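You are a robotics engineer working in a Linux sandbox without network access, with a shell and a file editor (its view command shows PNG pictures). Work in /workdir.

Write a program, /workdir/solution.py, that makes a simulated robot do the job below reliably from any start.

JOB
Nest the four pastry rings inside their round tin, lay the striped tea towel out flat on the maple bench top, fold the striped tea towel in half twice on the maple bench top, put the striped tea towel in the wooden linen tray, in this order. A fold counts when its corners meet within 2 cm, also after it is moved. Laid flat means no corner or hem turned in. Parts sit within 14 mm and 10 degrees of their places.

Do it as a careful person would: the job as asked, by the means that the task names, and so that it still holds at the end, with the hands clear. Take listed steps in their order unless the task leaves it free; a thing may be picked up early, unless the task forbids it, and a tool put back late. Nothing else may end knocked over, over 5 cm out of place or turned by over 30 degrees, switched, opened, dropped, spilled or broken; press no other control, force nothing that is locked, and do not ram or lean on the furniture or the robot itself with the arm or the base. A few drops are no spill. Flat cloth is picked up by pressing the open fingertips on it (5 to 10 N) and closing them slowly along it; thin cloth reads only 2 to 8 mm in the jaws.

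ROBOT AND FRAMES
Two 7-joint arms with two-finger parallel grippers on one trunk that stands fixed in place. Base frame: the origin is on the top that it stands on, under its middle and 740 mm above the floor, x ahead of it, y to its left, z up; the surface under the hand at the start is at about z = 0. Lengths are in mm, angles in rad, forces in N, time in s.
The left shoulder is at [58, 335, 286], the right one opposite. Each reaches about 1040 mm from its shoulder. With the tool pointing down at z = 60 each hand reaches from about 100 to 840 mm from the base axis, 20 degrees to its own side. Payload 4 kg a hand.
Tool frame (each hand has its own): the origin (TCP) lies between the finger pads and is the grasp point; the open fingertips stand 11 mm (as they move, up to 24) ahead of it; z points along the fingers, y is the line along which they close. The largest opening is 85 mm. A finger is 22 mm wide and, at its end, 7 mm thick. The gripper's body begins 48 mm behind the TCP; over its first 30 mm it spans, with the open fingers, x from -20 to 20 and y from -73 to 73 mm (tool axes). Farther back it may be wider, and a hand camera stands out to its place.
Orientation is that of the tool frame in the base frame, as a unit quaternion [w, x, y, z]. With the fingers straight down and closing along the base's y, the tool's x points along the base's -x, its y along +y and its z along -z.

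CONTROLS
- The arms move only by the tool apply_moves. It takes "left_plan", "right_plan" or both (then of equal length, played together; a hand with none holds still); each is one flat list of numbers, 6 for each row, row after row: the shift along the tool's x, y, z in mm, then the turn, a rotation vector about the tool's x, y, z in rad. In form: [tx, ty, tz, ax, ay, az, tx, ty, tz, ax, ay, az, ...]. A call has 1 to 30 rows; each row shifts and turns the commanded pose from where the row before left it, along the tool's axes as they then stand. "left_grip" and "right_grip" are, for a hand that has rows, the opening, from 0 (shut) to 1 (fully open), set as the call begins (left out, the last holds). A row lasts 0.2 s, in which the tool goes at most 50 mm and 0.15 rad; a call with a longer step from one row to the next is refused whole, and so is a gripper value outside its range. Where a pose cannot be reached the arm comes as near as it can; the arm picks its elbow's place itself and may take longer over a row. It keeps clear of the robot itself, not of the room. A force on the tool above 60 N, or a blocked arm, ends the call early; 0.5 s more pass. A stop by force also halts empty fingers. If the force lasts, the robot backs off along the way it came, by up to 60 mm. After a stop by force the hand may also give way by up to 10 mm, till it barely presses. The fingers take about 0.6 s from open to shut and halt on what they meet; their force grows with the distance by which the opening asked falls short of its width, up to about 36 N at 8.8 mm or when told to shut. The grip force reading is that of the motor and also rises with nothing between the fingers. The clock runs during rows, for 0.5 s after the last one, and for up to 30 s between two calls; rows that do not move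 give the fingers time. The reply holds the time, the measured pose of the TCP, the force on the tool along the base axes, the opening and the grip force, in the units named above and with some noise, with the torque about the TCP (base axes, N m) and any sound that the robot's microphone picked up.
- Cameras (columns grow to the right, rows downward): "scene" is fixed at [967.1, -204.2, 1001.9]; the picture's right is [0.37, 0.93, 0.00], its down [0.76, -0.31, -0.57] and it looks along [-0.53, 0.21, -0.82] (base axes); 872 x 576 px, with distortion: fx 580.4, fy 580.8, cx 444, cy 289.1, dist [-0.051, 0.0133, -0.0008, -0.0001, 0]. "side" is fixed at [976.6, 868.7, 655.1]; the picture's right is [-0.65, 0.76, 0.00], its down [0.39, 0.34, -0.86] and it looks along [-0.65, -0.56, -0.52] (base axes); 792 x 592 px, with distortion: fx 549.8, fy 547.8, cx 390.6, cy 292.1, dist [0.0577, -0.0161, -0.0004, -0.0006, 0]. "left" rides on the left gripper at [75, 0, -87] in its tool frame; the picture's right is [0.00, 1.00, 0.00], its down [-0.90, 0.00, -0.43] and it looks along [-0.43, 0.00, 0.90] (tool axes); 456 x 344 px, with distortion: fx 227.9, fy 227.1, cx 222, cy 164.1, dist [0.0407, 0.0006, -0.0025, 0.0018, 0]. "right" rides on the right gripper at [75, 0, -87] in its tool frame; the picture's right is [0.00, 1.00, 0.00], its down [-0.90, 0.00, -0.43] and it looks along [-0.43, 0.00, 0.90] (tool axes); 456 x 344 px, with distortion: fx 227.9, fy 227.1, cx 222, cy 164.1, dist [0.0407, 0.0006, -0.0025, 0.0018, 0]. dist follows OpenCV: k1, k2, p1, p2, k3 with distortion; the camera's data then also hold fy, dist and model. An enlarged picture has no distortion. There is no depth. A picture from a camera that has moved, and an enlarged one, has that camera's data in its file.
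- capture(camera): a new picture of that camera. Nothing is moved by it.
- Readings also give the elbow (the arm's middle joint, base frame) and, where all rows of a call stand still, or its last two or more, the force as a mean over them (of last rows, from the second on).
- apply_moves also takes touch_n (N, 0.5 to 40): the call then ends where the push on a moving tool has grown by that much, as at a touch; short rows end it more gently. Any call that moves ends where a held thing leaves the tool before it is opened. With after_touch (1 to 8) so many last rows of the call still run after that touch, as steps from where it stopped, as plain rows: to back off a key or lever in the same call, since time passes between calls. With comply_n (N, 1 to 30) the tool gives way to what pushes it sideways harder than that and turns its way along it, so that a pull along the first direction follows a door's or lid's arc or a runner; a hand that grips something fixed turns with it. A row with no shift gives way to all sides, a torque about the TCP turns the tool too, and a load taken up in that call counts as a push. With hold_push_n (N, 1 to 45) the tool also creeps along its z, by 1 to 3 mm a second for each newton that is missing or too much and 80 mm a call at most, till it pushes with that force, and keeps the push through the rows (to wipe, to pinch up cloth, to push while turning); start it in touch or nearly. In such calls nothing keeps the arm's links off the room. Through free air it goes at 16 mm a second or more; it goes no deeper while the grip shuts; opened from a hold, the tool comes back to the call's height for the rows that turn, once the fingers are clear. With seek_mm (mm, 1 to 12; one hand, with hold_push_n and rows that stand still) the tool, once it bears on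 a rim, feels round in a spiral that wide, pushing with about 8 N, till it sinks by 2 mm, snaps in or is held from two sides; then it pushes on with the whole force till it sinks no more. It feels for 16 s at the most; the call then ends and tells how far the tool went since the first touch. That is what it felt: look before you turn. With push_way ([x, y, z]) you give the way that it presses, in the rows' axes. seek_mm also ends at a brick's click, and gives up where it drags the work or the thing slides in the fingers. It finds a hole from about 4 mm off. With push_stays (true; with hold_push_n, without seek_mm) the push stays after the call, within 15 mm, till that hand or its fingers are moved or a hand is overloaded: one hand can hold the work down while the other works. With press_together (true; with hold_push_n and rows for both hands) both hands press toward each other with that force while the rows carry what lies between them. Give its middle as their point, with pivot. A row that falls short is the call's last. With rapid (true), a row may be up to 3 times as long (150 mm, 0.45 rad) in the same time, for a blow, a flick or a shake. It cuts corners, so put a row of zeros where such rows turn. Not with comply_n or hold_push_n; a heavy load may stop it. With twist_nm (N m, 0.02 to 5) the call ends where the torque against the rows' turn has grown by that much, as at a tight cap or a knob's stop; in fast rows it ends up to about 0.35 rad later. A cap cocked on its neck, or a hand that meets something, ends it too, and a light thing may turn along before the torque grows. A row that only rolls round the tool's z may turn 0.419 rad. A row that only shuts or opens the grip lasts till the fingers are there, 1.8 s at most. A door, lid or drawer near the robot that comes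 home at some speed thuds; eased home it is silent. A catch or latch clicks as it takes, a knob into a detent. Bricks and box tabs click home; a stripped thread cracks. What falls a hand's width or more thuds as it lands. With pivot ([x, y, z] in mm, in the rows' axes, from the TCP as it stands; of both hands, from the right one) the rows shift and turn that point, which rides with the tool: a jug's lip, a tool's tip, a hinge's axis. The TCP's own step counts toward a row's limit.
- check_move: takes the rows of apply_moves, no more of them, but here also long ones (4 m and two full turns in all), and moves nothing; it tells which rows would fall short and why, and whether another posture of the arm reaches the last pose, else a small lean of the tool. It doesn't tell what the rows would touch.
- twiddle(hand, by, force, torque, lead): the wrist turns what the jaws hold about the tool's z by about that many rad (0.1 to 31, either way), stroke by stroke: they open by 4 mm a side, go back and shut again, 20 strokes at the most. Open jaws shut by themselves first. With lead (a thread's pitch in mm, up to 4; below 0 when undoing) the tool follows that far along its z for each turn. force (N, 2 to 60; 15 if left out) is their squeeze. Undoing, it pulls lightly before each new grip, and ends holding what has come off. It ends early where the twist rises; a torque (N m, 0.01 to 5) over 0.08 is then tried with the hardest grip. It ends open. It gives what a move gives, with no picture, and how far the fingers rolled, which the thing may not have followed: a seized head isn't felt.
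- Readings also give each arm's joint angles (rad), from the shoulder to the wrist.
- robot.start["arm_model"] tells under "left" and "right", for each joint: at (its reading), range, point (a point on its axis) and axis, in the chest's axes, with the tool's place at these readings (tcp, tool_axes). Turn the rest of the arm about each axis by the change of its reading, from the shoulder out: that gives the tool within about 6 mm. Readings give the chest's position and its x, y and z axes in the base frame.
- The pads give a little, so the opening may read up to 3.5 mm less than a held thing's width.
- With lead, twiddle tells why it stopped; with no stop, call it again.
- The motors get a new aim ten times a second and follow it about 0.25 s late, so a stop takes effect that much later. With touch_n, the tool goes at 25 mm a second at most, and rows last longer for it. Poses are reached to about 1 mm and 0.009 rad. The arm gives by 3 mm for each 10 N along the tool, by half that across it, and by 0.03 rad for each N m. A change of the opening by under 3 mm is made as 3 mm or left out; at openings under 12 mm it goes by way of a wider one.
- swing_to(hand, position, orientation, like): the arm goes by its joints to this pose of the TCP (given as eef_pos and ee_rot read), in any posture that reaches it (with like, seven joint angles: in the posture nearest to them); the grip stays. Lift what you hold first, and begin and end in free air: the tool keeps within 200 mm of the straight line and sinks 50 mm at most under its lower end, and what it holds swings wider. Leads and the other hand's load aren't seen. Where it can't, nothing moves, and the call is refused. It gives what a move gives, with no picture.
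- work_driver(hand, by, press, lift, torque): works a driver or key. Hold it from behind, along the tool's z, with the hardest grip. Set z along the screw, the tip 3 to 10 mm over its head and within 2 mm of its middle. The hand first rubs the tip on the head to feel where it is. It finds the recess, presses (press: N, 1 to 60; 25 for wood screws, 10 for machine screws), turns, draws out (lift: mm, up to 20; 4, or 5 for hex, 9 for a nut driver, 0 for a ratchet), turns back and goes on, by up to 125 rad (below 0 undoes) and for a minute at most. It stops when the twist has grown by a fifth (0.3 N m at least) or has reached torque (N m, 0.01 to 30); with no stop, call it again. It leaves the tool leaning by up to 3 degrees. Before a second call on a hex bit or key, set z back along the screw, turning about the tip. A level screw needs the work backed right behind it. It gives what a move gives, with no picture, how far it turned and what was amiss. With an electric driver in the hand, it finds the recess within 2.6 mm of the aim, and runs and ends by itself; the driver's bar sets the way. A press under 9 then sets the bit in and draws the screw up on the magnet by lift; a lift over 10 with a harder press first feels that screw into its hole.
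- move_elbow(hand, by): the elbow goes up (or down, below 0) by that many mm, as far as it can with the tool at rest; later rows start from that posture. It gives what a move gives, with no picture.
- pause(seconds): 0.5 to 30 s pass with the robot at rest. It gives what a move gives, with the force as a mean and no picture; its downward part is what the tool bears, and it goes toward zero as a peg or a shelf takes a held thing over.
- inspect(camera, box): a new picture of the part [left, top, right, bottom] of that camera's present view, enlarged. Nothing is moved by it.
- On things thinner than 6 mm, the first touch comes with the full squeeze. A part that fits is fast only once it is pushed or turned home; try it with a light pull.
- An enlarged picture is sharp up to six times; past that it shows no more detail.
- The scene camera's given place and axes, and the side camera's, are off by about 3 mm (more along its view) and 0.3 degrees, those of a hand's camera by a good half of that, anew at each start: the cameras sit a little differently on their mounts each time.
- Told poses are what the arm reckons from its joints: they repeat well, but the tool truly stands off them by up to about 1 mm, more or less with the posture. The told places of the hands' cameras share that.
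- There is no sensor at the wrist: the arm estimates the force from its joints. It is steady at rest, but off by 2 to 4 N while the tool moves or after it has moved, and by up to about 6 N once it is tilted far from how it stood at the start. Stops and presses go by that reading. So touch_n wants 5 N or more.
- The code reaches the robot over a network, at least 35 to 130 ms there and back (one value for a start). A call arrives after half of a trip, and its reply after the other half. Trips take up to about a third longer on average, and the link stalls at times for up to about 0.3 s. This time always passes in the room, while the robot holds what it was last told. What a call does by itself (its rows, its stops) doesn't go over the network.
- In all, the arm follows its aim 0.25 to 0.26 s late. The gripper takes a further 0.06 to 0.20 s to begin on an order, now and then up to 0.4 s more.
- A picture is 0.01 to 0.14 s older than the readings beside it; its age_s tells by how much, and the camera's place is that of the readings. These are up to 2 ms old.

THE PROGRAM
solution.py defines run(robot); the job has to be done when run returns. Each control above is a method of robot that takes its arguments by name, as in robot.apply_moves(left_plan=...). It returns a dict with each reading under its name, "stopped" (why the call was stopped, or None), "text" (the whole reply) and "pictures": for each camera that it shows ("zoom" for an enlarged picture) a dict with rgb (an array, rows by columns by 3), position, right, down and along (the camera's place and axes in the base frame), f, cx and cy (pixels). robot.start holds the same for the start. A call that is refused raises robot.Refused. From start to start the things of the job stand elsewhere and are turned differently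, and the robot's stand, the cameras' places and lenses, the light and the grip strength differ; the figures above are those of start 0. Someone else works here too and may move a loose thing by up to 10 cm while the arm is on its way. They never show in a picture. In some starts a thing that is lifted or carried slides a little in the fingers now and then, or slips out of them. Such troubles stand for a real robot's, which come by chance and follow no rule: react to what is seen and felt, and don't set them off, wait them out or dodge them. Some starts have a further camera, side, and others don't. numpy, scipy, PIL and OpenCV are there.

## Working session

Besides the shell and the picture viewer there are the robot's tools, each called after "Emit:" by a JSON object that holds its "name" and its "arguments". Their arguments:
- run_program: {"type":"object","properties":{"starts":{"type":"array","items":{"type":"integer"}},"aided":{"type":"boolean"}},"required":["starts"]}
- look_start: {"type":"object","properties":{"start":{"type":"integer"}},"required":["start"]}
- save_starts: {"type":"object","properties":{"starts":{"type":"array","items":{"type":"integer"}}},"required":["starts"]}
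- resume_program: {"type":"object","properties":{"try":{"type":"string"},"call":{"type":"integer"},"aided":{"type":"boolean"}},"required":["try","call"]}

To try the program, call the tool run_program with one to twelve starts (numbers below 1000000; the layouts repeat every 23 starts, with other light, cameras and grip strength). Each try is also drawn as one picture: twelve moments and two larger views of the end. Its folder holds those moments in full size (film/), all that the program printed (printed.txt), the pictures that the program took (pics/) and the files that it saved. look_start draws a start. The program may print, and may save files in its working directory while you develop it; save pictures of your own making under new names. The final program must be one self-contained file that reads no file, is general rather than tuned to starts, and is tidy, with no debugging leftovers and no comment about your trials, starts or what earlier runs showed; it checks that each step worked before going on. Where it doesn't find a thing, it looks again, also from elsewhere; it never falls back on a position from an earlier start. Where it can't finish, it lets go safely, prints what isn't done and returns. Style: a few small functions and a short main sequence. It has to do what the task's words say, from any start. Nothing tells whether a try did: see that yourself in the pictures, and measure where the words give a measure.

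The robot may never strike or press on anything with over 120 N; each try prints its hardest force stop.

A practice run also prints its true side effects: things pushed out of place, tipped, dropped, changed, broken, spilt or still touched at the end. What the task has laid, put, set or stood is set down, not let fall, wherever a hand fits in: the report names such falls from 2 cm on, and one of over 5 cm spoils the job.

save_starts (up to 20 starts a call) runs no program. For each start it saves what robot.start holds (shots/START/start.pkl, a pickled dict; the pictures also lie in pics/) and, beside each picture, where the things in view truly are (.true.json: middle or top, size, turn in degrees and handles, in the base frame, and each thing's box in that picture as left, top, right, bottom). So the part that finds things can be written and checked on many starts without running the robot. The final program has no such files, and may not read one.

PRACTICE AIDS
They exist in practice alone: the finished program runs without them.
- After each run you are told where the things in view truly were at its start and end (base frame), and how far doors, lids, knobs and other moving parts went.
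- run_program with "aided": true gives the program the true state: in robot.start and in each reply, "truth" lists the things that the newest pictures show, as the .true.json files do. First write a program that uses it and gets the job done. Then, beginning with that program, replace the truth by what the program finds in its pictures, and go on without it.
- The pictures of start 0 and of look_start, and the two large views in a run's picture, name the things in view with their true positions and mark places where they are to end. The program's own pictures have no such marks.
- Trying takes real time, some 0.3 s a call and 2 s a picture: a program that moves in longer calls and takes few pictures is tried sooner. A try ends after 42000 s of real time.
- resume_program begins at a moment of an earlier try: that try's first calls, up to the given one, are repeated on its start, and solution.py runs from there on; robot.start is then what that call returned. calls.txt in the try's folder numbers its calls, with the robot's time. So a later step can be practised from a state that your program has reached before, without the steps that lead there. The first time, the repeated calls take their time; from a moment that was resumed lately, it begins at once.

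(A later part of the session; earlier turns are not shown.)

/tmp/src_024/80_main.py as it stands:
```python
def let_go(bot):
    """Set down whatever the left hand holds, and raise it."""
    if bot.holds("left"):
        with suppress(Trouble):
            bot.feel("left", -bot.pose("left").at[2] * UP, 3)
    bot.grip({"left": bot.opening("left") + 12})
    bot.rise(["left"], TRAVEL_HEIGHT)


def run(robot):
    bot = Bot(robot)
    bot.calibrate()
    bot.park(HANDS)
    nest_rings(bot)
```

```bash
cd /workdir; ls; wc -l src/* dev/*; cat mk.sh; cat src/50_towel.py
```

```text
__pycache__
dev
mk.sh
pics
runs
shots
solution.py
src
start0
v
   113 src/10_head.py
   100 src/20_vision.py
   209 src/25_finders.py
    78 src/27_cloth.py
   289 src/30_robot.py
   288 src/40_rings.py
   102 src/45_tray.py
   340 src/50_towel.py
    20 src/80_main.py
    63 src/90_debug.py
    12 dev/cam.py
    19 dev/crop.py
    10 dev/e1.py
    17 dev/e2.py
    19 dev/e3.py
    21 dev/e4.py
    24 dev/f1.py
    19 dev/f2.py
    40 dev/hooks.py
     1 dev/k.py
     2 dev/keys.py
    39 dev/lay.py
    55 dev/lib.py
    78 dev/mock.py
    13 dev/mont.py
    17 dev/off.py
    72 dev/p1.py
    81 dev/p2.py
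    70 dev/p3.py
   116 dev/p4.py
   146 dev/p5.py
    15 dev/pc.py
   104 dev/ph.py
    60 dev/q1.py
    66 dev/q2.py
    71 dev/q3.py
    43 dev/q4.py
     9 dev/s1.py
    15 dev/s2.py
    14 dev/s3.py
    21 dev/s4.py
    19 dev/s5.py
    36 dev/s6.py
    12 dev/s7.py
    30 dev/s8.py
    36 dev/s9.py
    15 dev/sum.py
    33 dev/sum2.py
    15 dev/t1.py
    24 dev/tm.py
    19 dev/v1.py
    13 dev/x_collect.py
    32 dev/xlib.py
  3175 total
#!/bin/bash
cd /workdir; if [ "$1" = final ]; then cat src/[1-8]*.py > solution.py; else cat src/[1-9]*.py "$@" > solution.py; fi; python3 -m py_compile solution.py; date
# ---------------------------------------------------------------- handling cloth

Pinch = namedtuple("Pinch", "opening force thinnest thickest")  # with the openings that tell of a good hold

CORNER_PINCHES = (Pinch(56, 8, 1.4, 7), Pinch(62, 10, 1.4, 7))
SHEET_PINCH, DOUBLED_PINCH, CREASE_PINCH = Pinch(42, 8, 1.4, 7), Pinch(44, 18, 2.65, 7), Pinch(80, 14, 4, 14)
CORNER_INSET = 42


def level_lean(hand, at, yaw):
    """The lean that the arm needs at a place on the bench, taken so that both fingertips stay level."""
    out = at - SHOULDERS[hand][:2]
    share = heading(yaw) @ unit(out)
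    return heading(yaw) * least_lean(norm(out), 0) / np.copysign(max(abs(share), 0.5), share)


def press(bot, spots, opening, force):
    """Set the open fingertips on the cloth and press; spots give each hand's place and yaw."""
    bot.follow({hand: [fingertips(hand, at, 80, yaw, opening),
                       fingertips(hand, at, 14, yaw, opening, level_lean(hand, at, yaw))]
                for hand, (at, yaw) in spots.items()}, grips=dict.fromkeys(spots, opening))
    bot.grip(dict.fromkeys(spots, opening), 7, hold_push_n=force)


def work_fingers(bot, hands, first, last, force, still=(0, 0)):
    """Close or open the fingers slowly along the cloth; the finger on the side that `still` points to stays put."""
    openings = np.linspace(first, last, 1 + max(5, int(np.ceil(abs(first - last) / 9.5))))
    for before, after in zip(openings, openings[1:]):
        bot.shift(dict.fromkeys(hands, at_height(still, 0) * (before - after) / 2),
                  grips=dict.fromkeys(hands, after), hold_push_n=force)


def pinch(bot, spots, kind, still=(0, 0)):
    """Push up a ridge between the fingers and take it; gives the hands without a good hold."""
    hands = list(spots)
    press(bot, spots, kind.opening, kind.force)
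    work_fingers(bot, hands, kind.opening, max(kind.thickest, 9), kind.force, still)
    bot.shift(dict.fromkeys(hands, 5 * UP))
    bot.grip(dict.fromkeys(hands, 0))
    for _ in range(2):
        jammed = [hand for hand in hands if bot.opening(hand) > kind.thickest]
        if jammed:
            bot.grip({hand: bot.opening(hand) + 5 for hand in jammed})
            bot.grip(dict.fromkeys(jammed, 0))
    bot.shift(dict.fromkeys(hands, 20 * UP))
    return [hand for hand in hands if not bot.holds(hand) or bot.opening(hand) < kind.thinnest]


def pinch_corners(bot, corners, inset=CORNER_INSET):
    """Take corners, each given with its direction into the cloth; the fingers close along that."""
    for deeper, kind in zip((0, 12), CORNER_PINCHES):
        empty = pinch(bot, {hand: (tip + (inset + deeper) * inward, bearing(inward) - SIDE[hand] * np.pi / 2)
                            for hand, (tip, inward) in corners.items()}, kind)
        corners = {hand: corners[hand] for hand in empty}
        if not corners:
            return
    raise Trouble("the fingers did not get hold of a corner of the towel")


def carry(bot, hold, way, step=48, rest=0, lean=None):
    """Move hands as one through places, heights and turns; the hold gives each hand's offset and yaw."""
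    bot.follow({hand: [fingertips(hand, at + rotated(offset, turn), z, yaw + turn, 0, lean) for at, z, turn in way]
                for hand, (offset, yaw) in hold.items()}, step, rest=rest)
    if not all(map(bot.holds, hold)):
        raise Trouble("the towel slipped out of the fingers")


def release(bot, hands, opening=40):
    bot.grip(dict.fromkeys(hands, opening))
    bot.shift({hand: -70 * bot.pose(hand).axes[:, 2] for hand in hands}, 25)


def abreast(span, splay=0.0):
    """The hold of hands side by side, turned so that the cloth leads off forward (splay above 0) or backward."""
    return {hand: (np.array([0, SIDE[hand] * span / 2]), -np.pi + SIDE[hand] * splay) for hand in HANDS}


def spots_of(hold, at, turn=0.0):
    return {hand: (at + rotated(offset, turn), yaw + turn) for hand, (offset, yaw) in hold.items()}


def stretch(bot, at, z, splay, least, most):
    """Draw the hands apart until the cloth between them is taut; gives their span."""
    def span():
        return norm(tips_of(bot.pose("left")) - tips_of(bot.pose("right")))

    carry(bot, abreast(min(span() - 10, least), splay), [(at, z, 0)])
    stopped = bot.shift({hand: [0, SIDE[hand] * (most - span()) / 2, 0] for hand in HANDS}, 3.5, touch_n=6)
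    if stopped and "as much as was asked" not in stopped:
        raise Trouble(stopped)
    return span() - 6


def slide_cloth(bot, span, start, goal, widen):
    """Press on cloth with both hands and slide it from one place and turn to another, smoothing it sideways."""
    press(bot, spots_of(abreast(span), *start), 40, 8)
    bot.send(bot.route({hand: [fingertips(hand, at, tips_of(bot.pose(hand), 40)[2], yaw, 40, level_lean(hand, at, yaw))]
                        for hand, (at, yaw) in spots_of(abreast(span + widen), *goal).items()}, 8), hold_push_n=8)
    bot.shift(dict.fromkeys(HANDS, 8 * UP))
    release(bot, HANDS, 50)


def see_towel(bot, hand, at, distance=480, size=(400, 640), z=2, others=None):
    """The towel from above; the view widens and moves on if it isn't there."""
    others = [other for other in HANDS if other != hand] if others is None else others
    for aside in (0, 150, -150):
        cloth = find_cloth(look_down(bot, hand, np.add(at, (0, aside)), distance, size, others), z)
        if cloth:
            return cloth
        distance, size = 520, (500, 800)
    raise Trouble("the towel is nowhere to be seen")


def set_cloth_down(bot, y):
    """Lower what the hands still hold onto the free stretch of the bench, and let go of it."""
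    for _ in range(2):
        tips = {hand: tips_of(bot.pose(hand)) for hand in HANDS if bot.holds(hand)}
        if tips:
            with suppress(Trouble):
                bot.park([hand for hand in HANDS if hand not in tips])
            middle = np.mean(list(tips.values()), 0)
            hold = {hand: (0.95 * (tips[hand] - middle)[:2], lean_and_yaw(hand, bot.pose(hand))[1]) for hand in tips}
            with suppress(Trouble):
                carry(bot, hold, [(middle[:2], max(middle[2], 240), 0), ((340, y), 240, 0), ((470, y), 25, 0)], 35)
                release(bot, hold)
    for hand in filter(bot.holds, HANDS):
        with suppress(Trouble):
            bot.feel(hand, (25 - tips_of(bot.pose(hand))[2]) * UP, 5)
        release(bot, [hand])
    with suppress(Trouble):
        bot.park(HANDS)


# ---------------------------------------------------------------- spreading the towel

FLAT_X = BENCH_FRONT - 16 - TOWEL_SHORT / 2  # the middle of the flat towel


def take_diagonal(bot, cloth, y):
    """Let the towel hang from a corner, trail it over the bench and take its tail, which is the opposite corner."""
    pinch_corners(bot, {"left": free_corner(cloth, y)})
    hold, end = {"left": (np.zeros(2), -np.pi)}, np.array([400, y + 215])
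    carry(bot, hold, [((430, y + 30), 330, 0), ((420, y - 185), 555, 0)], rest=3)
    carry(bot, hold, [((410, y - 30), 420, 0), ((400, y + 120), 310, 0), (end, 290, 0)], rest=1)
    cloth = find_cloth(look_down(bot, "right", (410, y - 110), 300, (260, 300)), 2)
    if not cloth:
        raise Trouble("the towel hangs doubled")
    tip, inward = cloth_tip(cloth, norm(cloth.outline - end))
    pinch_corners(bot, {"right": (tip, unit(inward + unit(end - tip)))}, CORNER_INSET - 4)


def take_long_hem(bot, y):
    """Lay the towel down as two flaps behind its diagonal, and move one hand on to the upper flap's corner."""
    hold = abreast(stretch(bot, (360, y - 10), 320, 0, 380, 490) - 14)
    carry(bot, hold, [((260, y - 10), 315, 0)], rest=4)
    carry(bot, hold, [((x, y - 10), z, 0) for x, z in ((290, 240), (430, 120), (530, 50))], 35)
    overlap = np.array([450, y - 10])
    flaps = find_cloth(bot.look("scene", at_height(rect_outline(Rect(overlap, 0, (300, 400))), 10)), 10)
    hand = "left" if flaps and np.prod(stripe_direction(flaps, overlap, 55)) < 0 else "right"
    carry(bot, {hand: hold[hand]}, [((530, y - 10 - 20 * SIDE[hand]), 25, 0)])
    release(bot, [hand])
    cloth = see_towel(bot, hand, (370, y - 10 + 60 * SIDE[hand]), 400, (340, 400), others=())
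    pinch_corners(bot, {hand: cloth_tip(cloth, cloth.outline @ unit([-1, 0.35 * SIDE[hand]]))})


def lay_inward(bot, y):
    """Draw the towel in over the bench's edge, which smooths its far part, and set the held corners down."""
    hold = abreast(stretch(bot, (420, y), 330, np.pi / 4, 350, 430), np.pi / 4)
    carry(bot, hold, [((620, y), 320, 0)], rest=2)
    carry(bot, hold, [((x, y), z, 0) for x, z in ((610, 180), (450, 60), (290, 40), (275, 12))], 35)
    release(bot, HANDS, 30)


def corner_of(sheet, k):
    corner = sheet.corners[k]
    return corner, unit(unit(sheet.hems[k] - corner) + unit(sheet.hems[k - 1] - corner))


def lay_outward(bot, sheet, y):
    """Lift the towel by its far corners and draw it outward until they hang free beyond the bench's edge."""
    pinch_corners(bot, {"left": corner_of(sheet, 0), "right": corner_of(sheet, 3)})
    hold = abreast(stretch(bot, (420, y), 330, -np.pi / 4, 350, 430), -np.pi / 4)
    carry(bot, hold, [((250, y), 345, 0)], rest=3)
    carry(bot, hold, [((x, y), z, 0) for x, z in ((270, 285), (420, 140), (540, 50), (BENCH_FRONT + 25, 8))], 35)
    release(bot, HANDS)


def draw_into_place(bot, sheet, y):
    near, turn = sheet.corners[1:3].mean(0), bearing(sheet.corners[1] - sheet.corners[2]) - np.pi / 2
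    slide_cloth(bot, 320, (near + 32 * heading(turn), turn), (np.array([FLAT_X - TOWEL_SHORT / 2 + 32, y]), 0), 8)


def smooth_corner(bot, sheet, k):
    """Stroke a pleat out of a corner by opening the fingers over it."""
    hand, (corner, inward), missing = HANDS[k // 2], corner_of(sheet, k), min(sheet.missing[k], 22)
    press(bot, {hand: (corner + (missing + 33) * inward, easy_yaw(hand, corner, bearing(inward) + np.pi / 2))}, 36, 7)
    work_fingers(bot, [hand], 36, 52 + missing, 7, inward)
    bot.shift({hand: 60 * UP})


def lies_open(cloth, sheet):
    """Whether the towel lies as one sheet, with its length across the bench."""
    return (cloth_area(cloth) > 0.58 * TOWEL_LONG * TOWEL_SHORT and side_lengths(sheet)[1::2].min() > 390
            and abs(stripe_direction(cloth, sheet.hems.mean(0), 100)[1]) > 0.9)


def lies_square(sheet, size, slack):
    return sheet.missing.max() < slack and np.abs(side_lengths(sheet) - np.tile(size, 2)).max() < slack + 3


def spread_towel(bot, y):
    """Gives the towel once it lies flat in its place."""
    strokes = 0
    while bot.has_time():
        cloth = see_towel(bot, "left", (FLAT_X, y))
        sheet = fit_sheet(cloth)
        is_open, is_flat = lies_open(cloth, sheet), lies_square(sheet, (TOWEL_SHORT, TOWEL_LONG), 10)
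        overhangs, astray = sheet.corners[:, 0].max() > BENCH_FRONT - 3, norm(sheet.hems.mean(0) - (FLAT_X, y)) > 20
        if is_open and (overhangs or is_flat and astray):
            draw_into_place(bot, sheet, y)
        elif is_open and is_flat:
            return sheet
        elif is_open and strokes and sheet.missing.max() > 8:
            smooth_corner(bot, sheet, np.argmax(sheet.missing))
            strokes -= 1
        elif is_open and sheet.missing[[0, 3]].max() < 18:
            lay_outward(bot, sheet, y)
            strokes = 2
        else:
            take_diagonal(bot, cloth, y)
            take_long_hem(bot, y)
            lay_inward(bot, y)
            strokes = 0
    raise Trouble("the towel would not lie flat")


# ---------------------------------------------------------------- folding the towel

DOUBLED_SIZE, FOLDED_SIZE = (TOWEL_SHORT + 3, TOWEL_LONG / 2), (TOWEL_SHORT / 2 + 2, TOWEL_LONG / 2 + 3)


def hold_along(a, b, insets):
    """The middle between the left hand near a and the right one near b, and their hold on a ridge that joins them."""
    a, b, yaw = a + insets[0] * unit(b - a), b + insets[1] * unit(a - b), bearing(a - b) - np.pi
    return (a + b) / 2, {"left": ((a - b) / 2, yaw), "right": ((b - a) / 2, yaw)}


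def lay_doubled(bot, hold, length, ridge, way, turn, floor=0, run_up=35, slant=0):
    """Lower cloth that hangs from a ridge, drawing it along until the ridge is at its place, and let go.

    Fingers that slant back along the cloth bend it less, so that its layers end level with each other."""
    start, low = ridge - way * (length + run_up), floor + 9 + 18 * slant
    lean = -slant * way if slant else None
    carry(bot, hold, [(start, floor + length + 20, turn)], 35, 4, lean)
    carry(bot, hold, [(start + 10 * way, floor + length, turn), (ridge - 25 * way, max(floor + 22, low + 5), turn),
                      (ridge, low, turn)], 25, 0, lean)
    release(bot, hold, 24)


def fold(bot, ends, insets, kind, length, middle, direction, slant=0):
    """Lift the towel by the line between two hems' middles and lay it down doubled."""
    at, hold = hold_along(*ends, insets)
    if pinch(bot, spots_of(hold, at), kind):
        raise Trouble("the fingers did not get hold of the towel's middle")
    carry(bot, hold, [(at, 0.7 * length, 0)], 30)
    way, turn = heading(direction), (direction - bearing(ends[0] - ends[1])) % np.pi - np.pi / 2
    lay_doubled(bot, hold, length, middle + way * (length / 2 - 10), way, turn, slant=slant)


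def fold_across(bot, sheet, y):
    middle = np.array([FLAT_X, y])
    fold(bot, sheet.hems[[3, 1]], (18, 18), SHEET_PINCH, TOWEL_LONG / 2, middle, np.pi / 2)
    sheet = fit_sheet(see_towel(bot, "left", middle, 480, (400, 340), 5))
    if not lies_square(sheet, DOUBLED_SIZE, 12):
        raise Trouble("the corners of the first fold do not meet")
    return sheet


def fold_along(bot, sheet, y):
    middle = np.array([290, y + 10])
    fold(bot, sheet.hems[[0, 2]], (24, 26), DOUBLED_PINCH, TOWEL_SHORT / 2, middle, -0.17, 1.05)
    sheet = fit_sheet(see_towel(bot, "left", middle, 350, (280, 360), 7))
    if not lies_square(sheet, FOLDED_SIZE, 14):
        raise Trouble("the corners of the second fold do not meet")
    return sheet


# ---------------------------------------------------------------- the towel into the tray

def take_crease(bot, sheet):
    """Push the folded edge up against a finger that rests on the towel, so that no layer slides, and take it."""
    at, hold = hold_along(sheet.corners[0], sheet.corners[3], (26, 26))
    inward = across(unit(sheet.corners[0] - sheet.corners[3]))
    at = at + (CREASE_PINCH.opening / 2 - 8) * inward
    if pinch(bot, spots_of(hold, at), CREASE_PINCH, inward):
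        raise Trouble("the fingers did not get hold of the folded towel")
    return at + (CREASE_PINCH.opening - CREASE_PINCH.thickest) / 2 * inward, hold, inward


def move_folded(bot, sheet, middle, direction, floor, high):
    at, hold, inward = take_crease(bot, sheet)
    length, way, turn = TOWEL_SHORT / 2 - CREASE_PINCH.opening + 28, heading(direction), direction - bearing(-inward)
    ridge = middle + way * (length - 12 - TOWEL_SHORT / 4)
    over, start = at + 0.7 * length * inward, ridge - way * (length + 15)
    carry(bot, hold, [(at + 0.45 * length * inward, 0.6 * length, 0)]
          + [(over + (start - over) * t, length + high + 20, turn * t) for t in np.linspace(0, 1, 5)], 30)
    lay_doubled(bot, hold, length, ridge, way, turn, floor, 15)


def lay_in_tray(bot, sheet, tray):
    direction = tray.angle - np.pi / 2
    move_folded(bot, sheet, tray.at, direction, TRAY_FLOOR, TRAY_HEIGHT)
    for count in range(3):
        sheet = fit_sheet(see_towel(bot, "right", tray.at, 400, (340, 340), TRAY_FLOOR + 7))
        middle, turn = sheet.hems.mean(0), bearing(sheet.hems[3] - sheet.hems[1]) - np.pi / 2
        if not lies_square(sheet, FOLDED_SIZE[::-1], 30):
            pinch(bot, {"right": (middle, turn - np.pi / 2)}, DOUBLED_PINCH)
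            raise Trouble("the towel did not stay folded in the tray")
        if norm(middle - tray.at) < 8 and abs(turn - direction) < 0.09 and (count or not V.get('slide')):
            return
        lead = np.copysign(35, (tray.at - middle) @ heading(direction))
        slide_cloth(bot, 156, (middle + lead * heading(turn), turn), (tray.at + lead * heading(direction), direction), 0)
    raise Trouble("the towel would not lie in the middle of the tray")


def put_towel_away(bot, bench):
    while True:
        try:
            bench.make_room()
            sheet = spread_towel(bot, bench.middle)
            sheet = fold_across(bot, sheet, bench.folding_y)
            sheet = fold_along(bot, sheet, bench.folding_y)
            return lay_in_tray(bot, sheet, bench.bring_tray())
        except Trouble as trouble:
            set_cloth_down(bot, bench.folding_y)
            if not bot.has_time():
                raise
            print("Beginning again with the towel:", trouble)
```

```bash
cd /workdir; cat src/10_head.py src/30_robot.py src/80_main.py src/90_debug.py
```

```text
"""Nest four pastry rings in their tin, then spread a tea towel, fold it twice and lay it in the tray.

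Lengths are in mm and angles in rad, in the robot's base frame.
"""
from collections import namedtuple
from contextlib import suppress
from itertools import product, repeat, takewhile

import cv2
import numpy as np
from scipy import ndimage
from scipy.optimize import least_squares, minimize
from scipy.spatial.transform import Rotation

RINGS = {"red": 30, "yellow": 40, "green": 50, "blue": 60}  # diameters, in the order of nesting
RING_HEIGHT = 28
RIM_INSET = 1.6  # from a ring's outside to the middle of its fluted edge
TIN_DIAMETER, TIN_HEIGHT, TIN_FLOOR = 72, 14, 2.5
BOARD_SIZE, BOARD_HEIGHT = (270, 190), 10
TRAY_SIZE, TRAY_HEIGHT, TRAY_FLOOR = (320, 260), 30, 6
TOWEL_LONG, TOWEL_SHORT = 470, 330
BENCH_FRONT = 577
HANDS = ("left", "right")
UP = np.array([0.0, 0.0, 1.0])

Pose = namedtuple("Pose", "at axes")
Round = namedtuple("Round", "at axis")  # a ring's middle, or the middle of the tin's rim
Rect = namedtuple("Rect", "at angle size")  # size[0] lies along the angle


class Trouble(Exception):
    """A step did not go as it should."""


# ---------------------------------------------------------------- geometry

def norm(v):
    return np.linalg.norm(v, axis=-1)


def unit(v):
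    return np.asarray(v, float) / max(norm(v), 1e-9)


def heading(angle):
    return np.array([np.cos(angle), np.sin(angle)])


def bearing(v):
    return np.arctan2(v[1], v[0])


def across(v):
    return np.array([-v[1], v[0]])


def rotated(v, angle):
    return np.cos(angle) * np.asarray(v) + np.sin(angle) * across(v)


def at_height(xy, z):
    xy = np.asarray(xy, float)[..., :2]
    return np.concatenate([xy, np.full(xy.shape[:-1] + (1,), float(z))], -1)


def turned(vector):
    return Rotation.from_rotvec(vector).as_matrix()


def turn_onto(a, b):
    """The smallest rotation that takes direction a to direction b."""
    normal = np.cross(a, b)
    return turned(unit(normal) * np.arctan2(norm(normal), a @ b))


def tilt(axis):
    return np.arccos(min(abs(axis[2]), 1.0))


def downward(yaw=0.0, pitch=0.0):
    """Tool axes with the fingers down; at yaw 0 they close along y, with the camera toward the robot."""
    return turned(UP * yaw) @ np.diag([-1.0, 1.0, -1.0]) @ turned([0, pitch, 0])


def circle(centre, axis, radius, count=60):
    angles = np.arange(count) * 2 * np.pi / count
    return centre + radius * at_height(heading(angles).T, 0) @ turn_onto(UP, axis).T


def ball(centre, radius):
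    return np.concatenate([circle(centre, axis, radius, 16) for axis in np.eye(3)])


def rect_axes(rect):
    return np.array([heading(rect.angle), across(heading(rect.angle))])


def rect_corners(rect):
    signs = np.array([[1, 1], [-1, 1], [-1, -1], [1, -1]])
    return rect.at + (signs * rect.size / 2) @ rect_axes(rect)


def rect_outline(rect, count=30):
    corners = rect_corners(rect)
    return np.linspace(corners, np.roll(corners, -1, 0), count, endpoint=False).reshape(-1, 2)


def outside_by(rect, points):
    """How far points lie outside a rectangle; below 0 inside it."""
    beyond = np.abs((np.asarray(points)[..., :2] - rect.at) @ rect_axes(rect).T) - np.array(rect.size) / 2
    return norm(np.maximum(beyond, 0)) + np.minimum(beyond.max(-1), 0)


# ---------------------------------------------------------------- the robot

SHOULDERS = {"left": np.array([60.0, 330.0, 286.0]), "right": np.array([60.0, -330.0, 286.0])}
CAMERA_IN_TOOL = np.array([75.0, 0.0, -87.0])
SIDE = {"left": 1, "right": -1}
PARKED = {"left": np.array([300.0, 640.0, 330.0]), "right": np.array([400.0, -440.0, 330.0])}
MAX_OPENING = 85
TRAVEL_HEIGHT = 120
PATIENCE = 1200  # seconds after which a step that went wrong is not begun again


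def tip_length(opening):
    """How far the fingertips stand ahead of the TCP."""
    return np.sqrt(57 ** 2 - (opening / 2 - 5.5) ** 2) - 32.7


def hand_boxes(opening):
    """The hand as boxes in the tool frame, each with its low and high corner: four of the fingers, body, camera."""
    tip, gap = tip_length(opening), opening / 2
    finger = [([-11, gap, tip - 20], [11, gap + 9, tip]), ([-19, 0.6 * gap, -50], [19, gap + 31, tip - 27])]
    mirrored = [([a[0], -b[1], a[2]], [b[0], -a[1], b[2]]) for a, b in finger]
    return np.array(finger + mirrored + [([-38, -45, -220], [38, 45, -65]), (CAMERA_IN_TOOL - 20, CAMERA_IN_TOOL + 20)])


def clearance(pose, opening, obstacles):
    """The least distance from the hand at this pose to any of these points."""
    local = ((obstacles - pose.at) @ pose.axes)[:, None]
    low, high = hand_boxes(opening).transpose(1, 0, 2)
    beyond = np.maximum(low - local, local - high)
    return (norm(np.maximum(beyond, 0)) + np.minimum(beyond.max(-1), 0)).min(initial=1e3)


def easy_yaw(hand, at, yaw=None, period=np.pi):
    """The yaw in the middle of the wrist's range at a place, or the equivalent of a yaw that is nearest to it."""
    middle = bearing(at[:2] - SHOULDERS[hand][:2]) - np.pi
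    return middle if yaw is None else middle + (yaw - middle + period / 2) % period - period / 2


def leaning(lean, yaw):
    """Tool axes at a yaw, leant over by a level rotation vector."""
    return turned(lean) @ downward(yaw)


def least_lean(radius, z):
    """How far the fingers should point away from the shoulder here, so that the elbow stays ahead of it if it can."""
    upper, fore, hand = 421, 314, 336
    costs = {}
    for lean in np.arange(-40, 60) / 50:
        wrist = np.array([radius - hand * np.sin(lean), z + hand * np.cos(lean) - SHOULDERS["left"][2]])
        span = norm(wrist)
        if 262 < span < 712:
            upper_rise = bearing(wrist) + np.arccos((span ** 2 + upper ** 2 - fore ** 2) / (2 * span * upper))
            fore_rise = bearing(wrist) - np.arccos((span ** 2 + fore ** 2 - upper ** 2) / (2 * span * fore))
            if fore_rise + np.pi / 2 - lean < 1.98:
                costs[lean] = abs(lean) + 5 * max(upper_rise - 1.48, 0)
    if not costs:
        raise Trouble("a place is out of reach")
    return min(costs, key=costs.get)


def fingertips(hand, at, z, yaw, opening=0, lean=None):
    """The pose that has the fingertips at this place; with no lean given, as upright as the arm allows."""
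    out = np.asarray(at, float)[:2] - SHOULDERS[hand][:2]
    middle = easy_yaw(hand, np.asarray(at, float))
    yaw = middle + np.clip((yaw - middle + np.pi) % (2 * np.pi) - np.pi, -2.9, 2.9)
    lean = least_lean(norm(out), z) * unit(out) if lean is None else lean
    axes = leaning(-at_height(across(lean), 0), yaw)
    return Pose(at_height(at, z) - tip_length(opening) * axes[:, 2], axes)


def parked(hand):
    return Pose(PARKED[hand], downward(easy_yaw(hand, PARKED[hand])))


def tips_of(pose, opening=0):
    return pose.at + tip_length(opening) * pose.axes[:, 2]


def lean_and_yaw(hand, pose):
    lean = turn_onto(-UP, pose.axes[:, 2])
    yaw = bearing(-(lean.T @ pose.axes)[:, 0])
    return Rotation.from_matrix(lean).as_rotvec(), easy_yaw(hand, pose.at, yaw, 2 * np.pi)


def between(hand, a, b, count):
    """Poses along the straight way from a to b, with the wrist turning the way that its range allows."""
    (lean_a, yaw_a), (lean_b, yaw_b) = lean_and_yaw(hand, a), lean_and_yaw(hand, b)
    return [Pose(a.at + (b.at - a.at) * t, leaning(lean_a + (lean_b - lean_a) * t, yaw_a + (yaw_b - yaw_a) * t))
            for t in np.arange(1, count + 1) / count]


def row_count(hand, a, b, step):
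    (lean_a, yaw_a), (lean_b, yaw_b) = lean_and_yaw(hand, a), lean_and_yaw(hand, b)
    turn = norm(lean_b - lean_a) + abs(yaw_b - yaw_a)
    return int(np.ceil(max(norm(b.at - a.at) / step, turn / 0.145, 1e-3)))


def hands_apart(a, b):
    """The least distance between the two hands' axes, from the grippers' bodies up to the wrists."""
    one, other = (pose.at - np.linspace(50, 312, 10)[:, None] * pose.axes[:, 2] for pose in (a, b))
    return norm(one[:, None] - other).min()


def as_rows(poses):
    return [float(value) for a, b in zip(poses, poses[1:])
            for value in (*a.axes.T @ (b.at - a.at), *Rotation.from_matrix(a.axes.T @ b.axes).as_rotvec())]


def shifted(pose, shift):
    return Pose(pose.at + shift, pose.axes)


def view_pose(target, distance, yaw):
    """The upright hand pose whose camera has the target in the middle of the view that the fingers leave free."""
    axes = downward(yaw)
    return Pose(target - axes @ (distance * unit([-0.19, 0, 1]) + CAMERA_IN_TOOL), axes)


def mount_error(picture, pose):
    """How far a hand camera sits from its told place, in the tool frame, by where it sees the open fingers' edges."""
    field = edge_distance(morph(tints(picture["rgb"], picture["wood"])[0] < -0.85, cv2.MORPH_OPEN, 2))
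    edges = np.concatenate([np.linspace([7.5, 42.6, 11], [-4.5, 42.6, 11], 8),
                            np.linspace([-10.5, 42.6, 5], [-10.5, 42.6, -13], 8)])
    edges, error = np.concatenate([edges, edges * [1, -1, 1]]), np.zeros(3)
    for softness in (7, 1):
        fit = least_squares(lambda e: sample(field, project(picture, pose.at + (edges - e) @ pose.axes.T), 30),
                            error, loss="cauchy", f_scale=softness)
        error = fit.x
    return error if np.mean(np.abs(fit.fun) < 1.5) > 0.8 else np.zeros(3)


class Bot:
    """The robot's controls in terms of poses in the base frame."""

    def __init__(self, robot):
        self.robot, self.readings, self.wood, self.mounts = robot, robot.start, {}, {}

    def pose(self, hand):
        w, x, y, z = self.readings[hand + "_ee_rot"]
        return Pose(np.array(self.readings[hand + "_eef_pos"], float), Rotation.from_quat([x, y, z, w]).as_matrix())

    def opening(self, hand):
        return self.readings[hand + "_grip_width"]

    def has_time(self):
        return self.readings["t"] < PATIENCE

    def holds(self, hand):
        return self.readings[hand + "_grasp_force"] > 5 and self.opening(hand) > 0.8

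    def send(self, paths, grips=None, **options):
        """Play lists of poses, one row from each to the next; gives the reason if that was stopped."""
        options.update({hand + "_grip": min(opening / MAX_OPENING, 1.0) for hand, opening in (grips or {}).items()})
        for first in range(0, len(next(iter(paths.values()))) - 1, 30):
            plans = {hand + "_plan": as_rows(path[first:first + 31]) for hand, path in paths.items()}
            try:
                self.readings = self.robot.apply_moves(**plans, **options)
            except self.robot.Refused as refusal:
                raise Trouble(f"a move was refused: {refusal}") from refusal
            if self.readings["stopped"]:
                return self.readings["stopped"]
        return None

    def route(self, ways, step, rest=0):
        """Rows through lists of waypoints, which the hands pass at the same moments."""
        paths = {hand: [self.pose(hand)] for hand in ways}
        for goals in zip(*ways.values()):
            count = max(row_count(hand, paths[hand][-1], goal, step) for hand, goal in zip(ways, goals))
            for hand, goal in zip(ways, goals):
                paths[hand] += between(hand, paths[hand][-1], goal, count)
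        return {hand: path + path[-1:] * rest for hand, path in paths.items()}

    def follow(self, ways, step=48, grips=None, rest=0):
        paths = self.route(ways, step, rest)
        gaps = [hands_apart(*poses) for poses in zip(*(paths.get(hand, repeat(self.pose(hand))) for hand in HANDS))]
        if min(gaps) < min(125, gaps[0] - 5):
            raise Trouble("the hands would come too near each other")
        stopped = self.send(paths, grips)
        if stopped:
            raise Trouble(stopped)
        for hand, way in ways.items():
            if norm(self.pose(hand).at - way[-1].at) > 15:
                raise Trouble(f"the {hand} hand did not get to its goal")

    def move(self, hand, *way, step=48, grip=None, rest=0):
        self.follow({hand: way}, step, None if grip is None else {hand: grip}, rest)

    def feel(self, hand, shift, step):
        """Move slowly until the tool meets something; tells whether it did."""
        stopped = self.shift({hand: shift}, step, touch_n=6)
        if stopped and "as much as was asked" not in stopped:
            raise Trouble(stopped)
        return bool(stopped)

    def grip(self, grips, rows=1, **options):
        self.send({hand: [self.pose(hand)] * (rows + 1) for hand in grips}, grips, **options)

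    def shift(self, shifts, step=48, **options):
        return self.send(self.route({hand: [shifted(self.pose(hand), shift)] for hand, shift in shifts.items()}, step),
                         **options)

    def rise(self, hands, z):
        low = [hand for hand in hands if self.pose(hand).at[2] < z]
        if low:
            self.follow({hand: [Pose(at_height(self.pose(hand).at, z), self.pose(hand).axes)] for hand in low})

    def park(self, hands):
        """Raise the hands and take them to their own sides, out of the fixed camera's view of the work."""
        if hands:
            self.rise(hands, TRAVEL_HEIGHT)
            self.unwind(hands)
            self.follow({hand: [parked(hand)] for hand in hands}, grips=dict.fromkeys(hands, MAX_OPENING))

    def unwind(self, hands):
        """Swing arms whose upper joints have wound round against each other back into their usual posture."""
        for hand in hands:
            if abs(self.readings[hand + "_joint angles"][2]) > 1.3:
                self.rise([hand], 250)
                at, axes = parked(hand)
                x, y, z, w = Rotation.from_matrix(axes).as_quat().tolist()
                usual = [-SIDE[hand] * float(bearing(at - SHOULDERS[hand])), 0.2, 0, 1.5, 0, 1.4, 0]
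                with suppress(self.robot.Refused):
                    self.readings = self.robot.swing_to(hand=hand, position=at.tolist(), orientation=[w, x, y, z],
                                                        like=usual)

    def calibrate(self):
        """Have each hand's camera look at its own fingertips against the bare back of the bench."""
        places = {"left": np.array([280.0, 330.0, 220.0]), "right": np.array([240.0, -140.0, 200.0])}
        self.follow({hand: [Pose(at, downward(-np.pi))] for hand, at in places.items()},
                    grips={hand: MAX_OPENING for hand in HANDS}, rest=2)
        for hand in HANDS:
            pose = self.pose(hand)
            tips = pose.at + np.array(list(product((-25, 25), (-55, 55), [11]))) @ pose.axes.T
            self.mounts[hand] = mount_error(self.look(hand, tips), pose)
        self.park(HANDS)

    def look(self, camera, around=None):
        """A picture, enlarged to what holds these points, with the wood's colour and where no robot is in the way."""
        if around is None or camera not in self.wood:
            picture = self.annotate(self.robot.capture(camera=camera)["pictures"][camera], camera)
            if around is None:
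                return picture
        pixels = project(self.camera_now(camera), around)
        size = self.robot.start["pictures"][camera]["rgb"].shape[1::-1]
        low, high = np.clip(pixels.min(0), 0, np.subtract(size, 30)), np.clip(pixels.max(0), 30, size)
        box = [int(v) for v in (*low, *np.maximum(high, low + 30))]
        return self.annotate(self.robot.inspect(camera=camera, box=box)["pictures"]["zoom"], camera)

    def camera_now(self, camera):
        picture = dict(self.robot.start["pictures"][camera])
        if camera in HANDS:
            then, now = Bot(self.robot).pose(camera), self.pose(camera)
            turn = now.axes @ then.axes.T
            picture.update({axis: turn @ picture[axis] for axis in ("right", "down", "along")},
                           position=now.at + turn @ (picture["position"] - then.at))
        return picture

    def annotate(self, picture, camera):
        if camera in self.mounts:
            picture = dict(picture, position=picture["position"] + self.pose(camera).axes @ self.mounts[camera])
        picture = dict(picture, clear=(~self.own_body(picture, camera)).astype(np.float32))
        if camera not in self.wood:
            pixels = project(picture, np.array(list(product(range(120, 560, 6), range(-120, 400, 6), [0]))))
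            columns, rows = pixels[sample(picture["clear"], pixels) > 0.99].astype(int).T
            rgb = picture["rgb"][rows, columns].astype(np.float32)
            warmth = rgb[:, 0] / (rgb[:, 2] + 1)
            self.wood[camera] = np.median(rgb[warmth > 0.85 * np.percentile(warmth, 70)], 0)
        return dict(picture, wood=self.wood[camera])

    def own_body(self, picture, camera):
        """The pixels that the robot's hands and arms cover."""
        parts = []
        for hand in HANDS:
            pose, shoulder = self.pose(hand), SHOULDERS[hand]
            boxes = hand_boxes(self.opening(hand)) + np.array([[-1.5], [1.5]])
            parts += [pose.at + np.array(list(product(*box.T))) @ pose.axes.T
                      for box in (boxes[:4] if hand == camera else boxes)]
            joints = [at_height(shoulder, 0), shoulder, np.array(self.readings[hand + "_elbow"], float),
                      pose.at - 310 * pose.axes[:, 2], pose.at - 190 * pose.axes[:, 2]]
            for a, b in list(zip(joints, joints[1:]))[:1 if hand == camera else None]:
                parts.append(np.concatenate([circle(end, unit(b - a), 58, 12) for end in np.linspace(a, b, 8)]))
        parts.append(np.concatenate([circle(z * UP, UP, 60, 12) for z in (0, 120)]))
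        covered = np.zeros(picture["rgb"].shape[:2], bool)
        for points in parts:
            ahead = (points - picture["position"]) @ picture["along"] > 0.55 * norm(points - picture["position"])
            covered |= hull_mask(covered.shape, project(picture, points[ahead]))
        return covered


# ---------------------------------------------------------------- the job

def attempt(steps):
    """Take named steps in order; at the first that fails, print it and those after it as not done."""
    for number, step in enumerate(steps.values()):
        try:
            step()
        except Trouble as trouble:
            print(f"Not done, because {trouble}:", "; ".join(list(steps)[number:]))
            return


def run(robot):
    bot = Bot(robot)
    bench = Bench(bot)
    attempt({"get ready": bot.calibrate,
             "nest the rings in their tin": lambda: nest_rings(bot),
             "lay the towel flat, fold it twice and put it in the tray": lambda: put_towel_away(bot, bench)})
    attempt({"slide the tray back to its place": bench.restore})
    attempt({"take the hands clear": lambda: bot.park(HANDS)})


# ================= development only
import builtins, functools, pickle, time, traceback
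_log = open('log.txt', 'w'); _S = {'n': 0, 'pics': []}
def _fmt(v):
    if isinstance(v, Round): return f"R({np.round(v.at,1).tolist()} t{np.degrees(tilt(v.axis)):.0f})"
    if isinstance(v, Pose): return f"P({np.round(v.at).tolist()})"
    if isinstance(v, Rect): return f"Rect({np.round(v.at).tolist()} {np.degrees(v.angle):.1f} {np.round(v.size).tolist()})"
    if isinstance(v, np.ndarray): return str(np.round(v, 1).tolist()) if v.size < 17 else f'arr{v.shape}'
    if isinstance(v, dict): return 'pic' if 'rgb' in v else '{' + ','.join(f'{k}:{_fmt(x)}' for k, x in v.items()) + '}'
    if isinstance(v, (list, tuple)): return '[' + ','.join(map(_fmt, v[:8])) + ']'
    if isinstance(v, (float, np.floating)): return f'{v:.2f}'
    if isinstance(v, (Bot, Plan)): return ''
    return str(v)
def log(*a): builtins.print(f"[{_S['n']}|{_S.get('t',0):.0f}]", *map(_fmt, a), file=_log, flush=True)
def print(*a): log("PRINT", *a)
def _truth(name):
    for o in _S.get('truth', []):
        if name in o['name'] and 'centre' in o:
            if 'own_corners' in o: return {k: v for k, v in o.items() if k not in ('box', 'name', 'corners', 'centre')}
            return o['centre'], o['tilt']
class _Spy:
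    def __init__(s, r):
        s.r = r; s.start = r.start; s.Refused = r.Refused
        if len(s.start.get('pictures') or {}) < 3:
            reps = {c: r.capture(camera=c) for c in ('left', 'right', 'scene')}
            s.start = dict(r.start if 'left_eef_pos' in r.start else r.pause(seconds=0.5), pictures={c: p['pictures'][c] for c, p in reps.items()}, truth=reps['scene'].get('truth'))
    def __getattr__(s, name):
        def call(**kw):
            rep = getattr(s.r, name)(**kw); _S['n'] += 1
            if 't' in rep: _S['t'] = rep['t']
            if rep.get('truth'): _S['truth'] = rep['truth']
            extra = [l for l in rep['text'].split('\n') if not l.startswith(('left_', 'right_', 'chest', 't:', 'stops so far', 'left joints', 'right joints'))]
            if name == 'apply_moves':
                log('   mv', *[f"{h[0]}{np.round(rep[h+'_eef_pos']).astype(int).tolist()} F{np.round(rep[h+'_ft_force']).astype(int).tolist()} w{rep[h+'_grip_width']}/{rep[h+'_grasp_force']} j{np.round(rep[h+'_joint angles'][:3],1).tolist()}".replace(', ', ',') for h in HANDS if h + '_plan' in kw], len(kw.get('left_plan', kw.get('right_plan'))) // 6, *extra)
            elif name not in ('capture', 'inspect'): log('   ', name, *extra)
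            return rep
        return call
def _trace(name, truth=None):
    f = globals().get(name)
    if f is None: return
    @functools.wraps(f)
    def g(*a, **k):
        if truth is None: log('>', name, *a)
        try: r = f(*a, **k)
        except Trouble as e: log('! ', name, str(e)); raise
        if truth is not None or r is not None: log('<', name, r, *([] if not truth else ['TRUE', _truth(truth(a))]))
        return r
    globals()[name] = g
_look = Bot.look
def _look2(s, camera, around=None):
    p = _look(s, camera, around)
    pickle.dump(dict(p, clear=p['clear'].astype(np.uint8), camera=camera, truth=_S.get('truth')), open(f"p{_S['n']:03d}.pkl", 'wb')); return p
Bot.look = _look2
for _n in ('survey_rings', 'level_tin', 'stand_up', 'nest_ring', 'let_go_of_ring', 'set_down'): _trace(_n)
_trace('fit_tin', lambda a: 'round tin'); _trace('fit_ring', lambda a: a[1] + ' pastry'); _trace('ring_in_tin', lambda a: a[2] + ' pastry'); _trace('mount_error', 0); _trace('slid_down', 0); _trace('fit_level_tin', lambda a: 'round tin'); _trace('lower_into_tin')
_run = run
def run(robot):
    t0 = time.time()
    try: _run(_Spy(robot))
    except Exception: log(traceback.format_exc()); builtins.print(traceback.format_exc().strip().split('\n')[-1][:120])
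    log('real', time.time() - t0)
```

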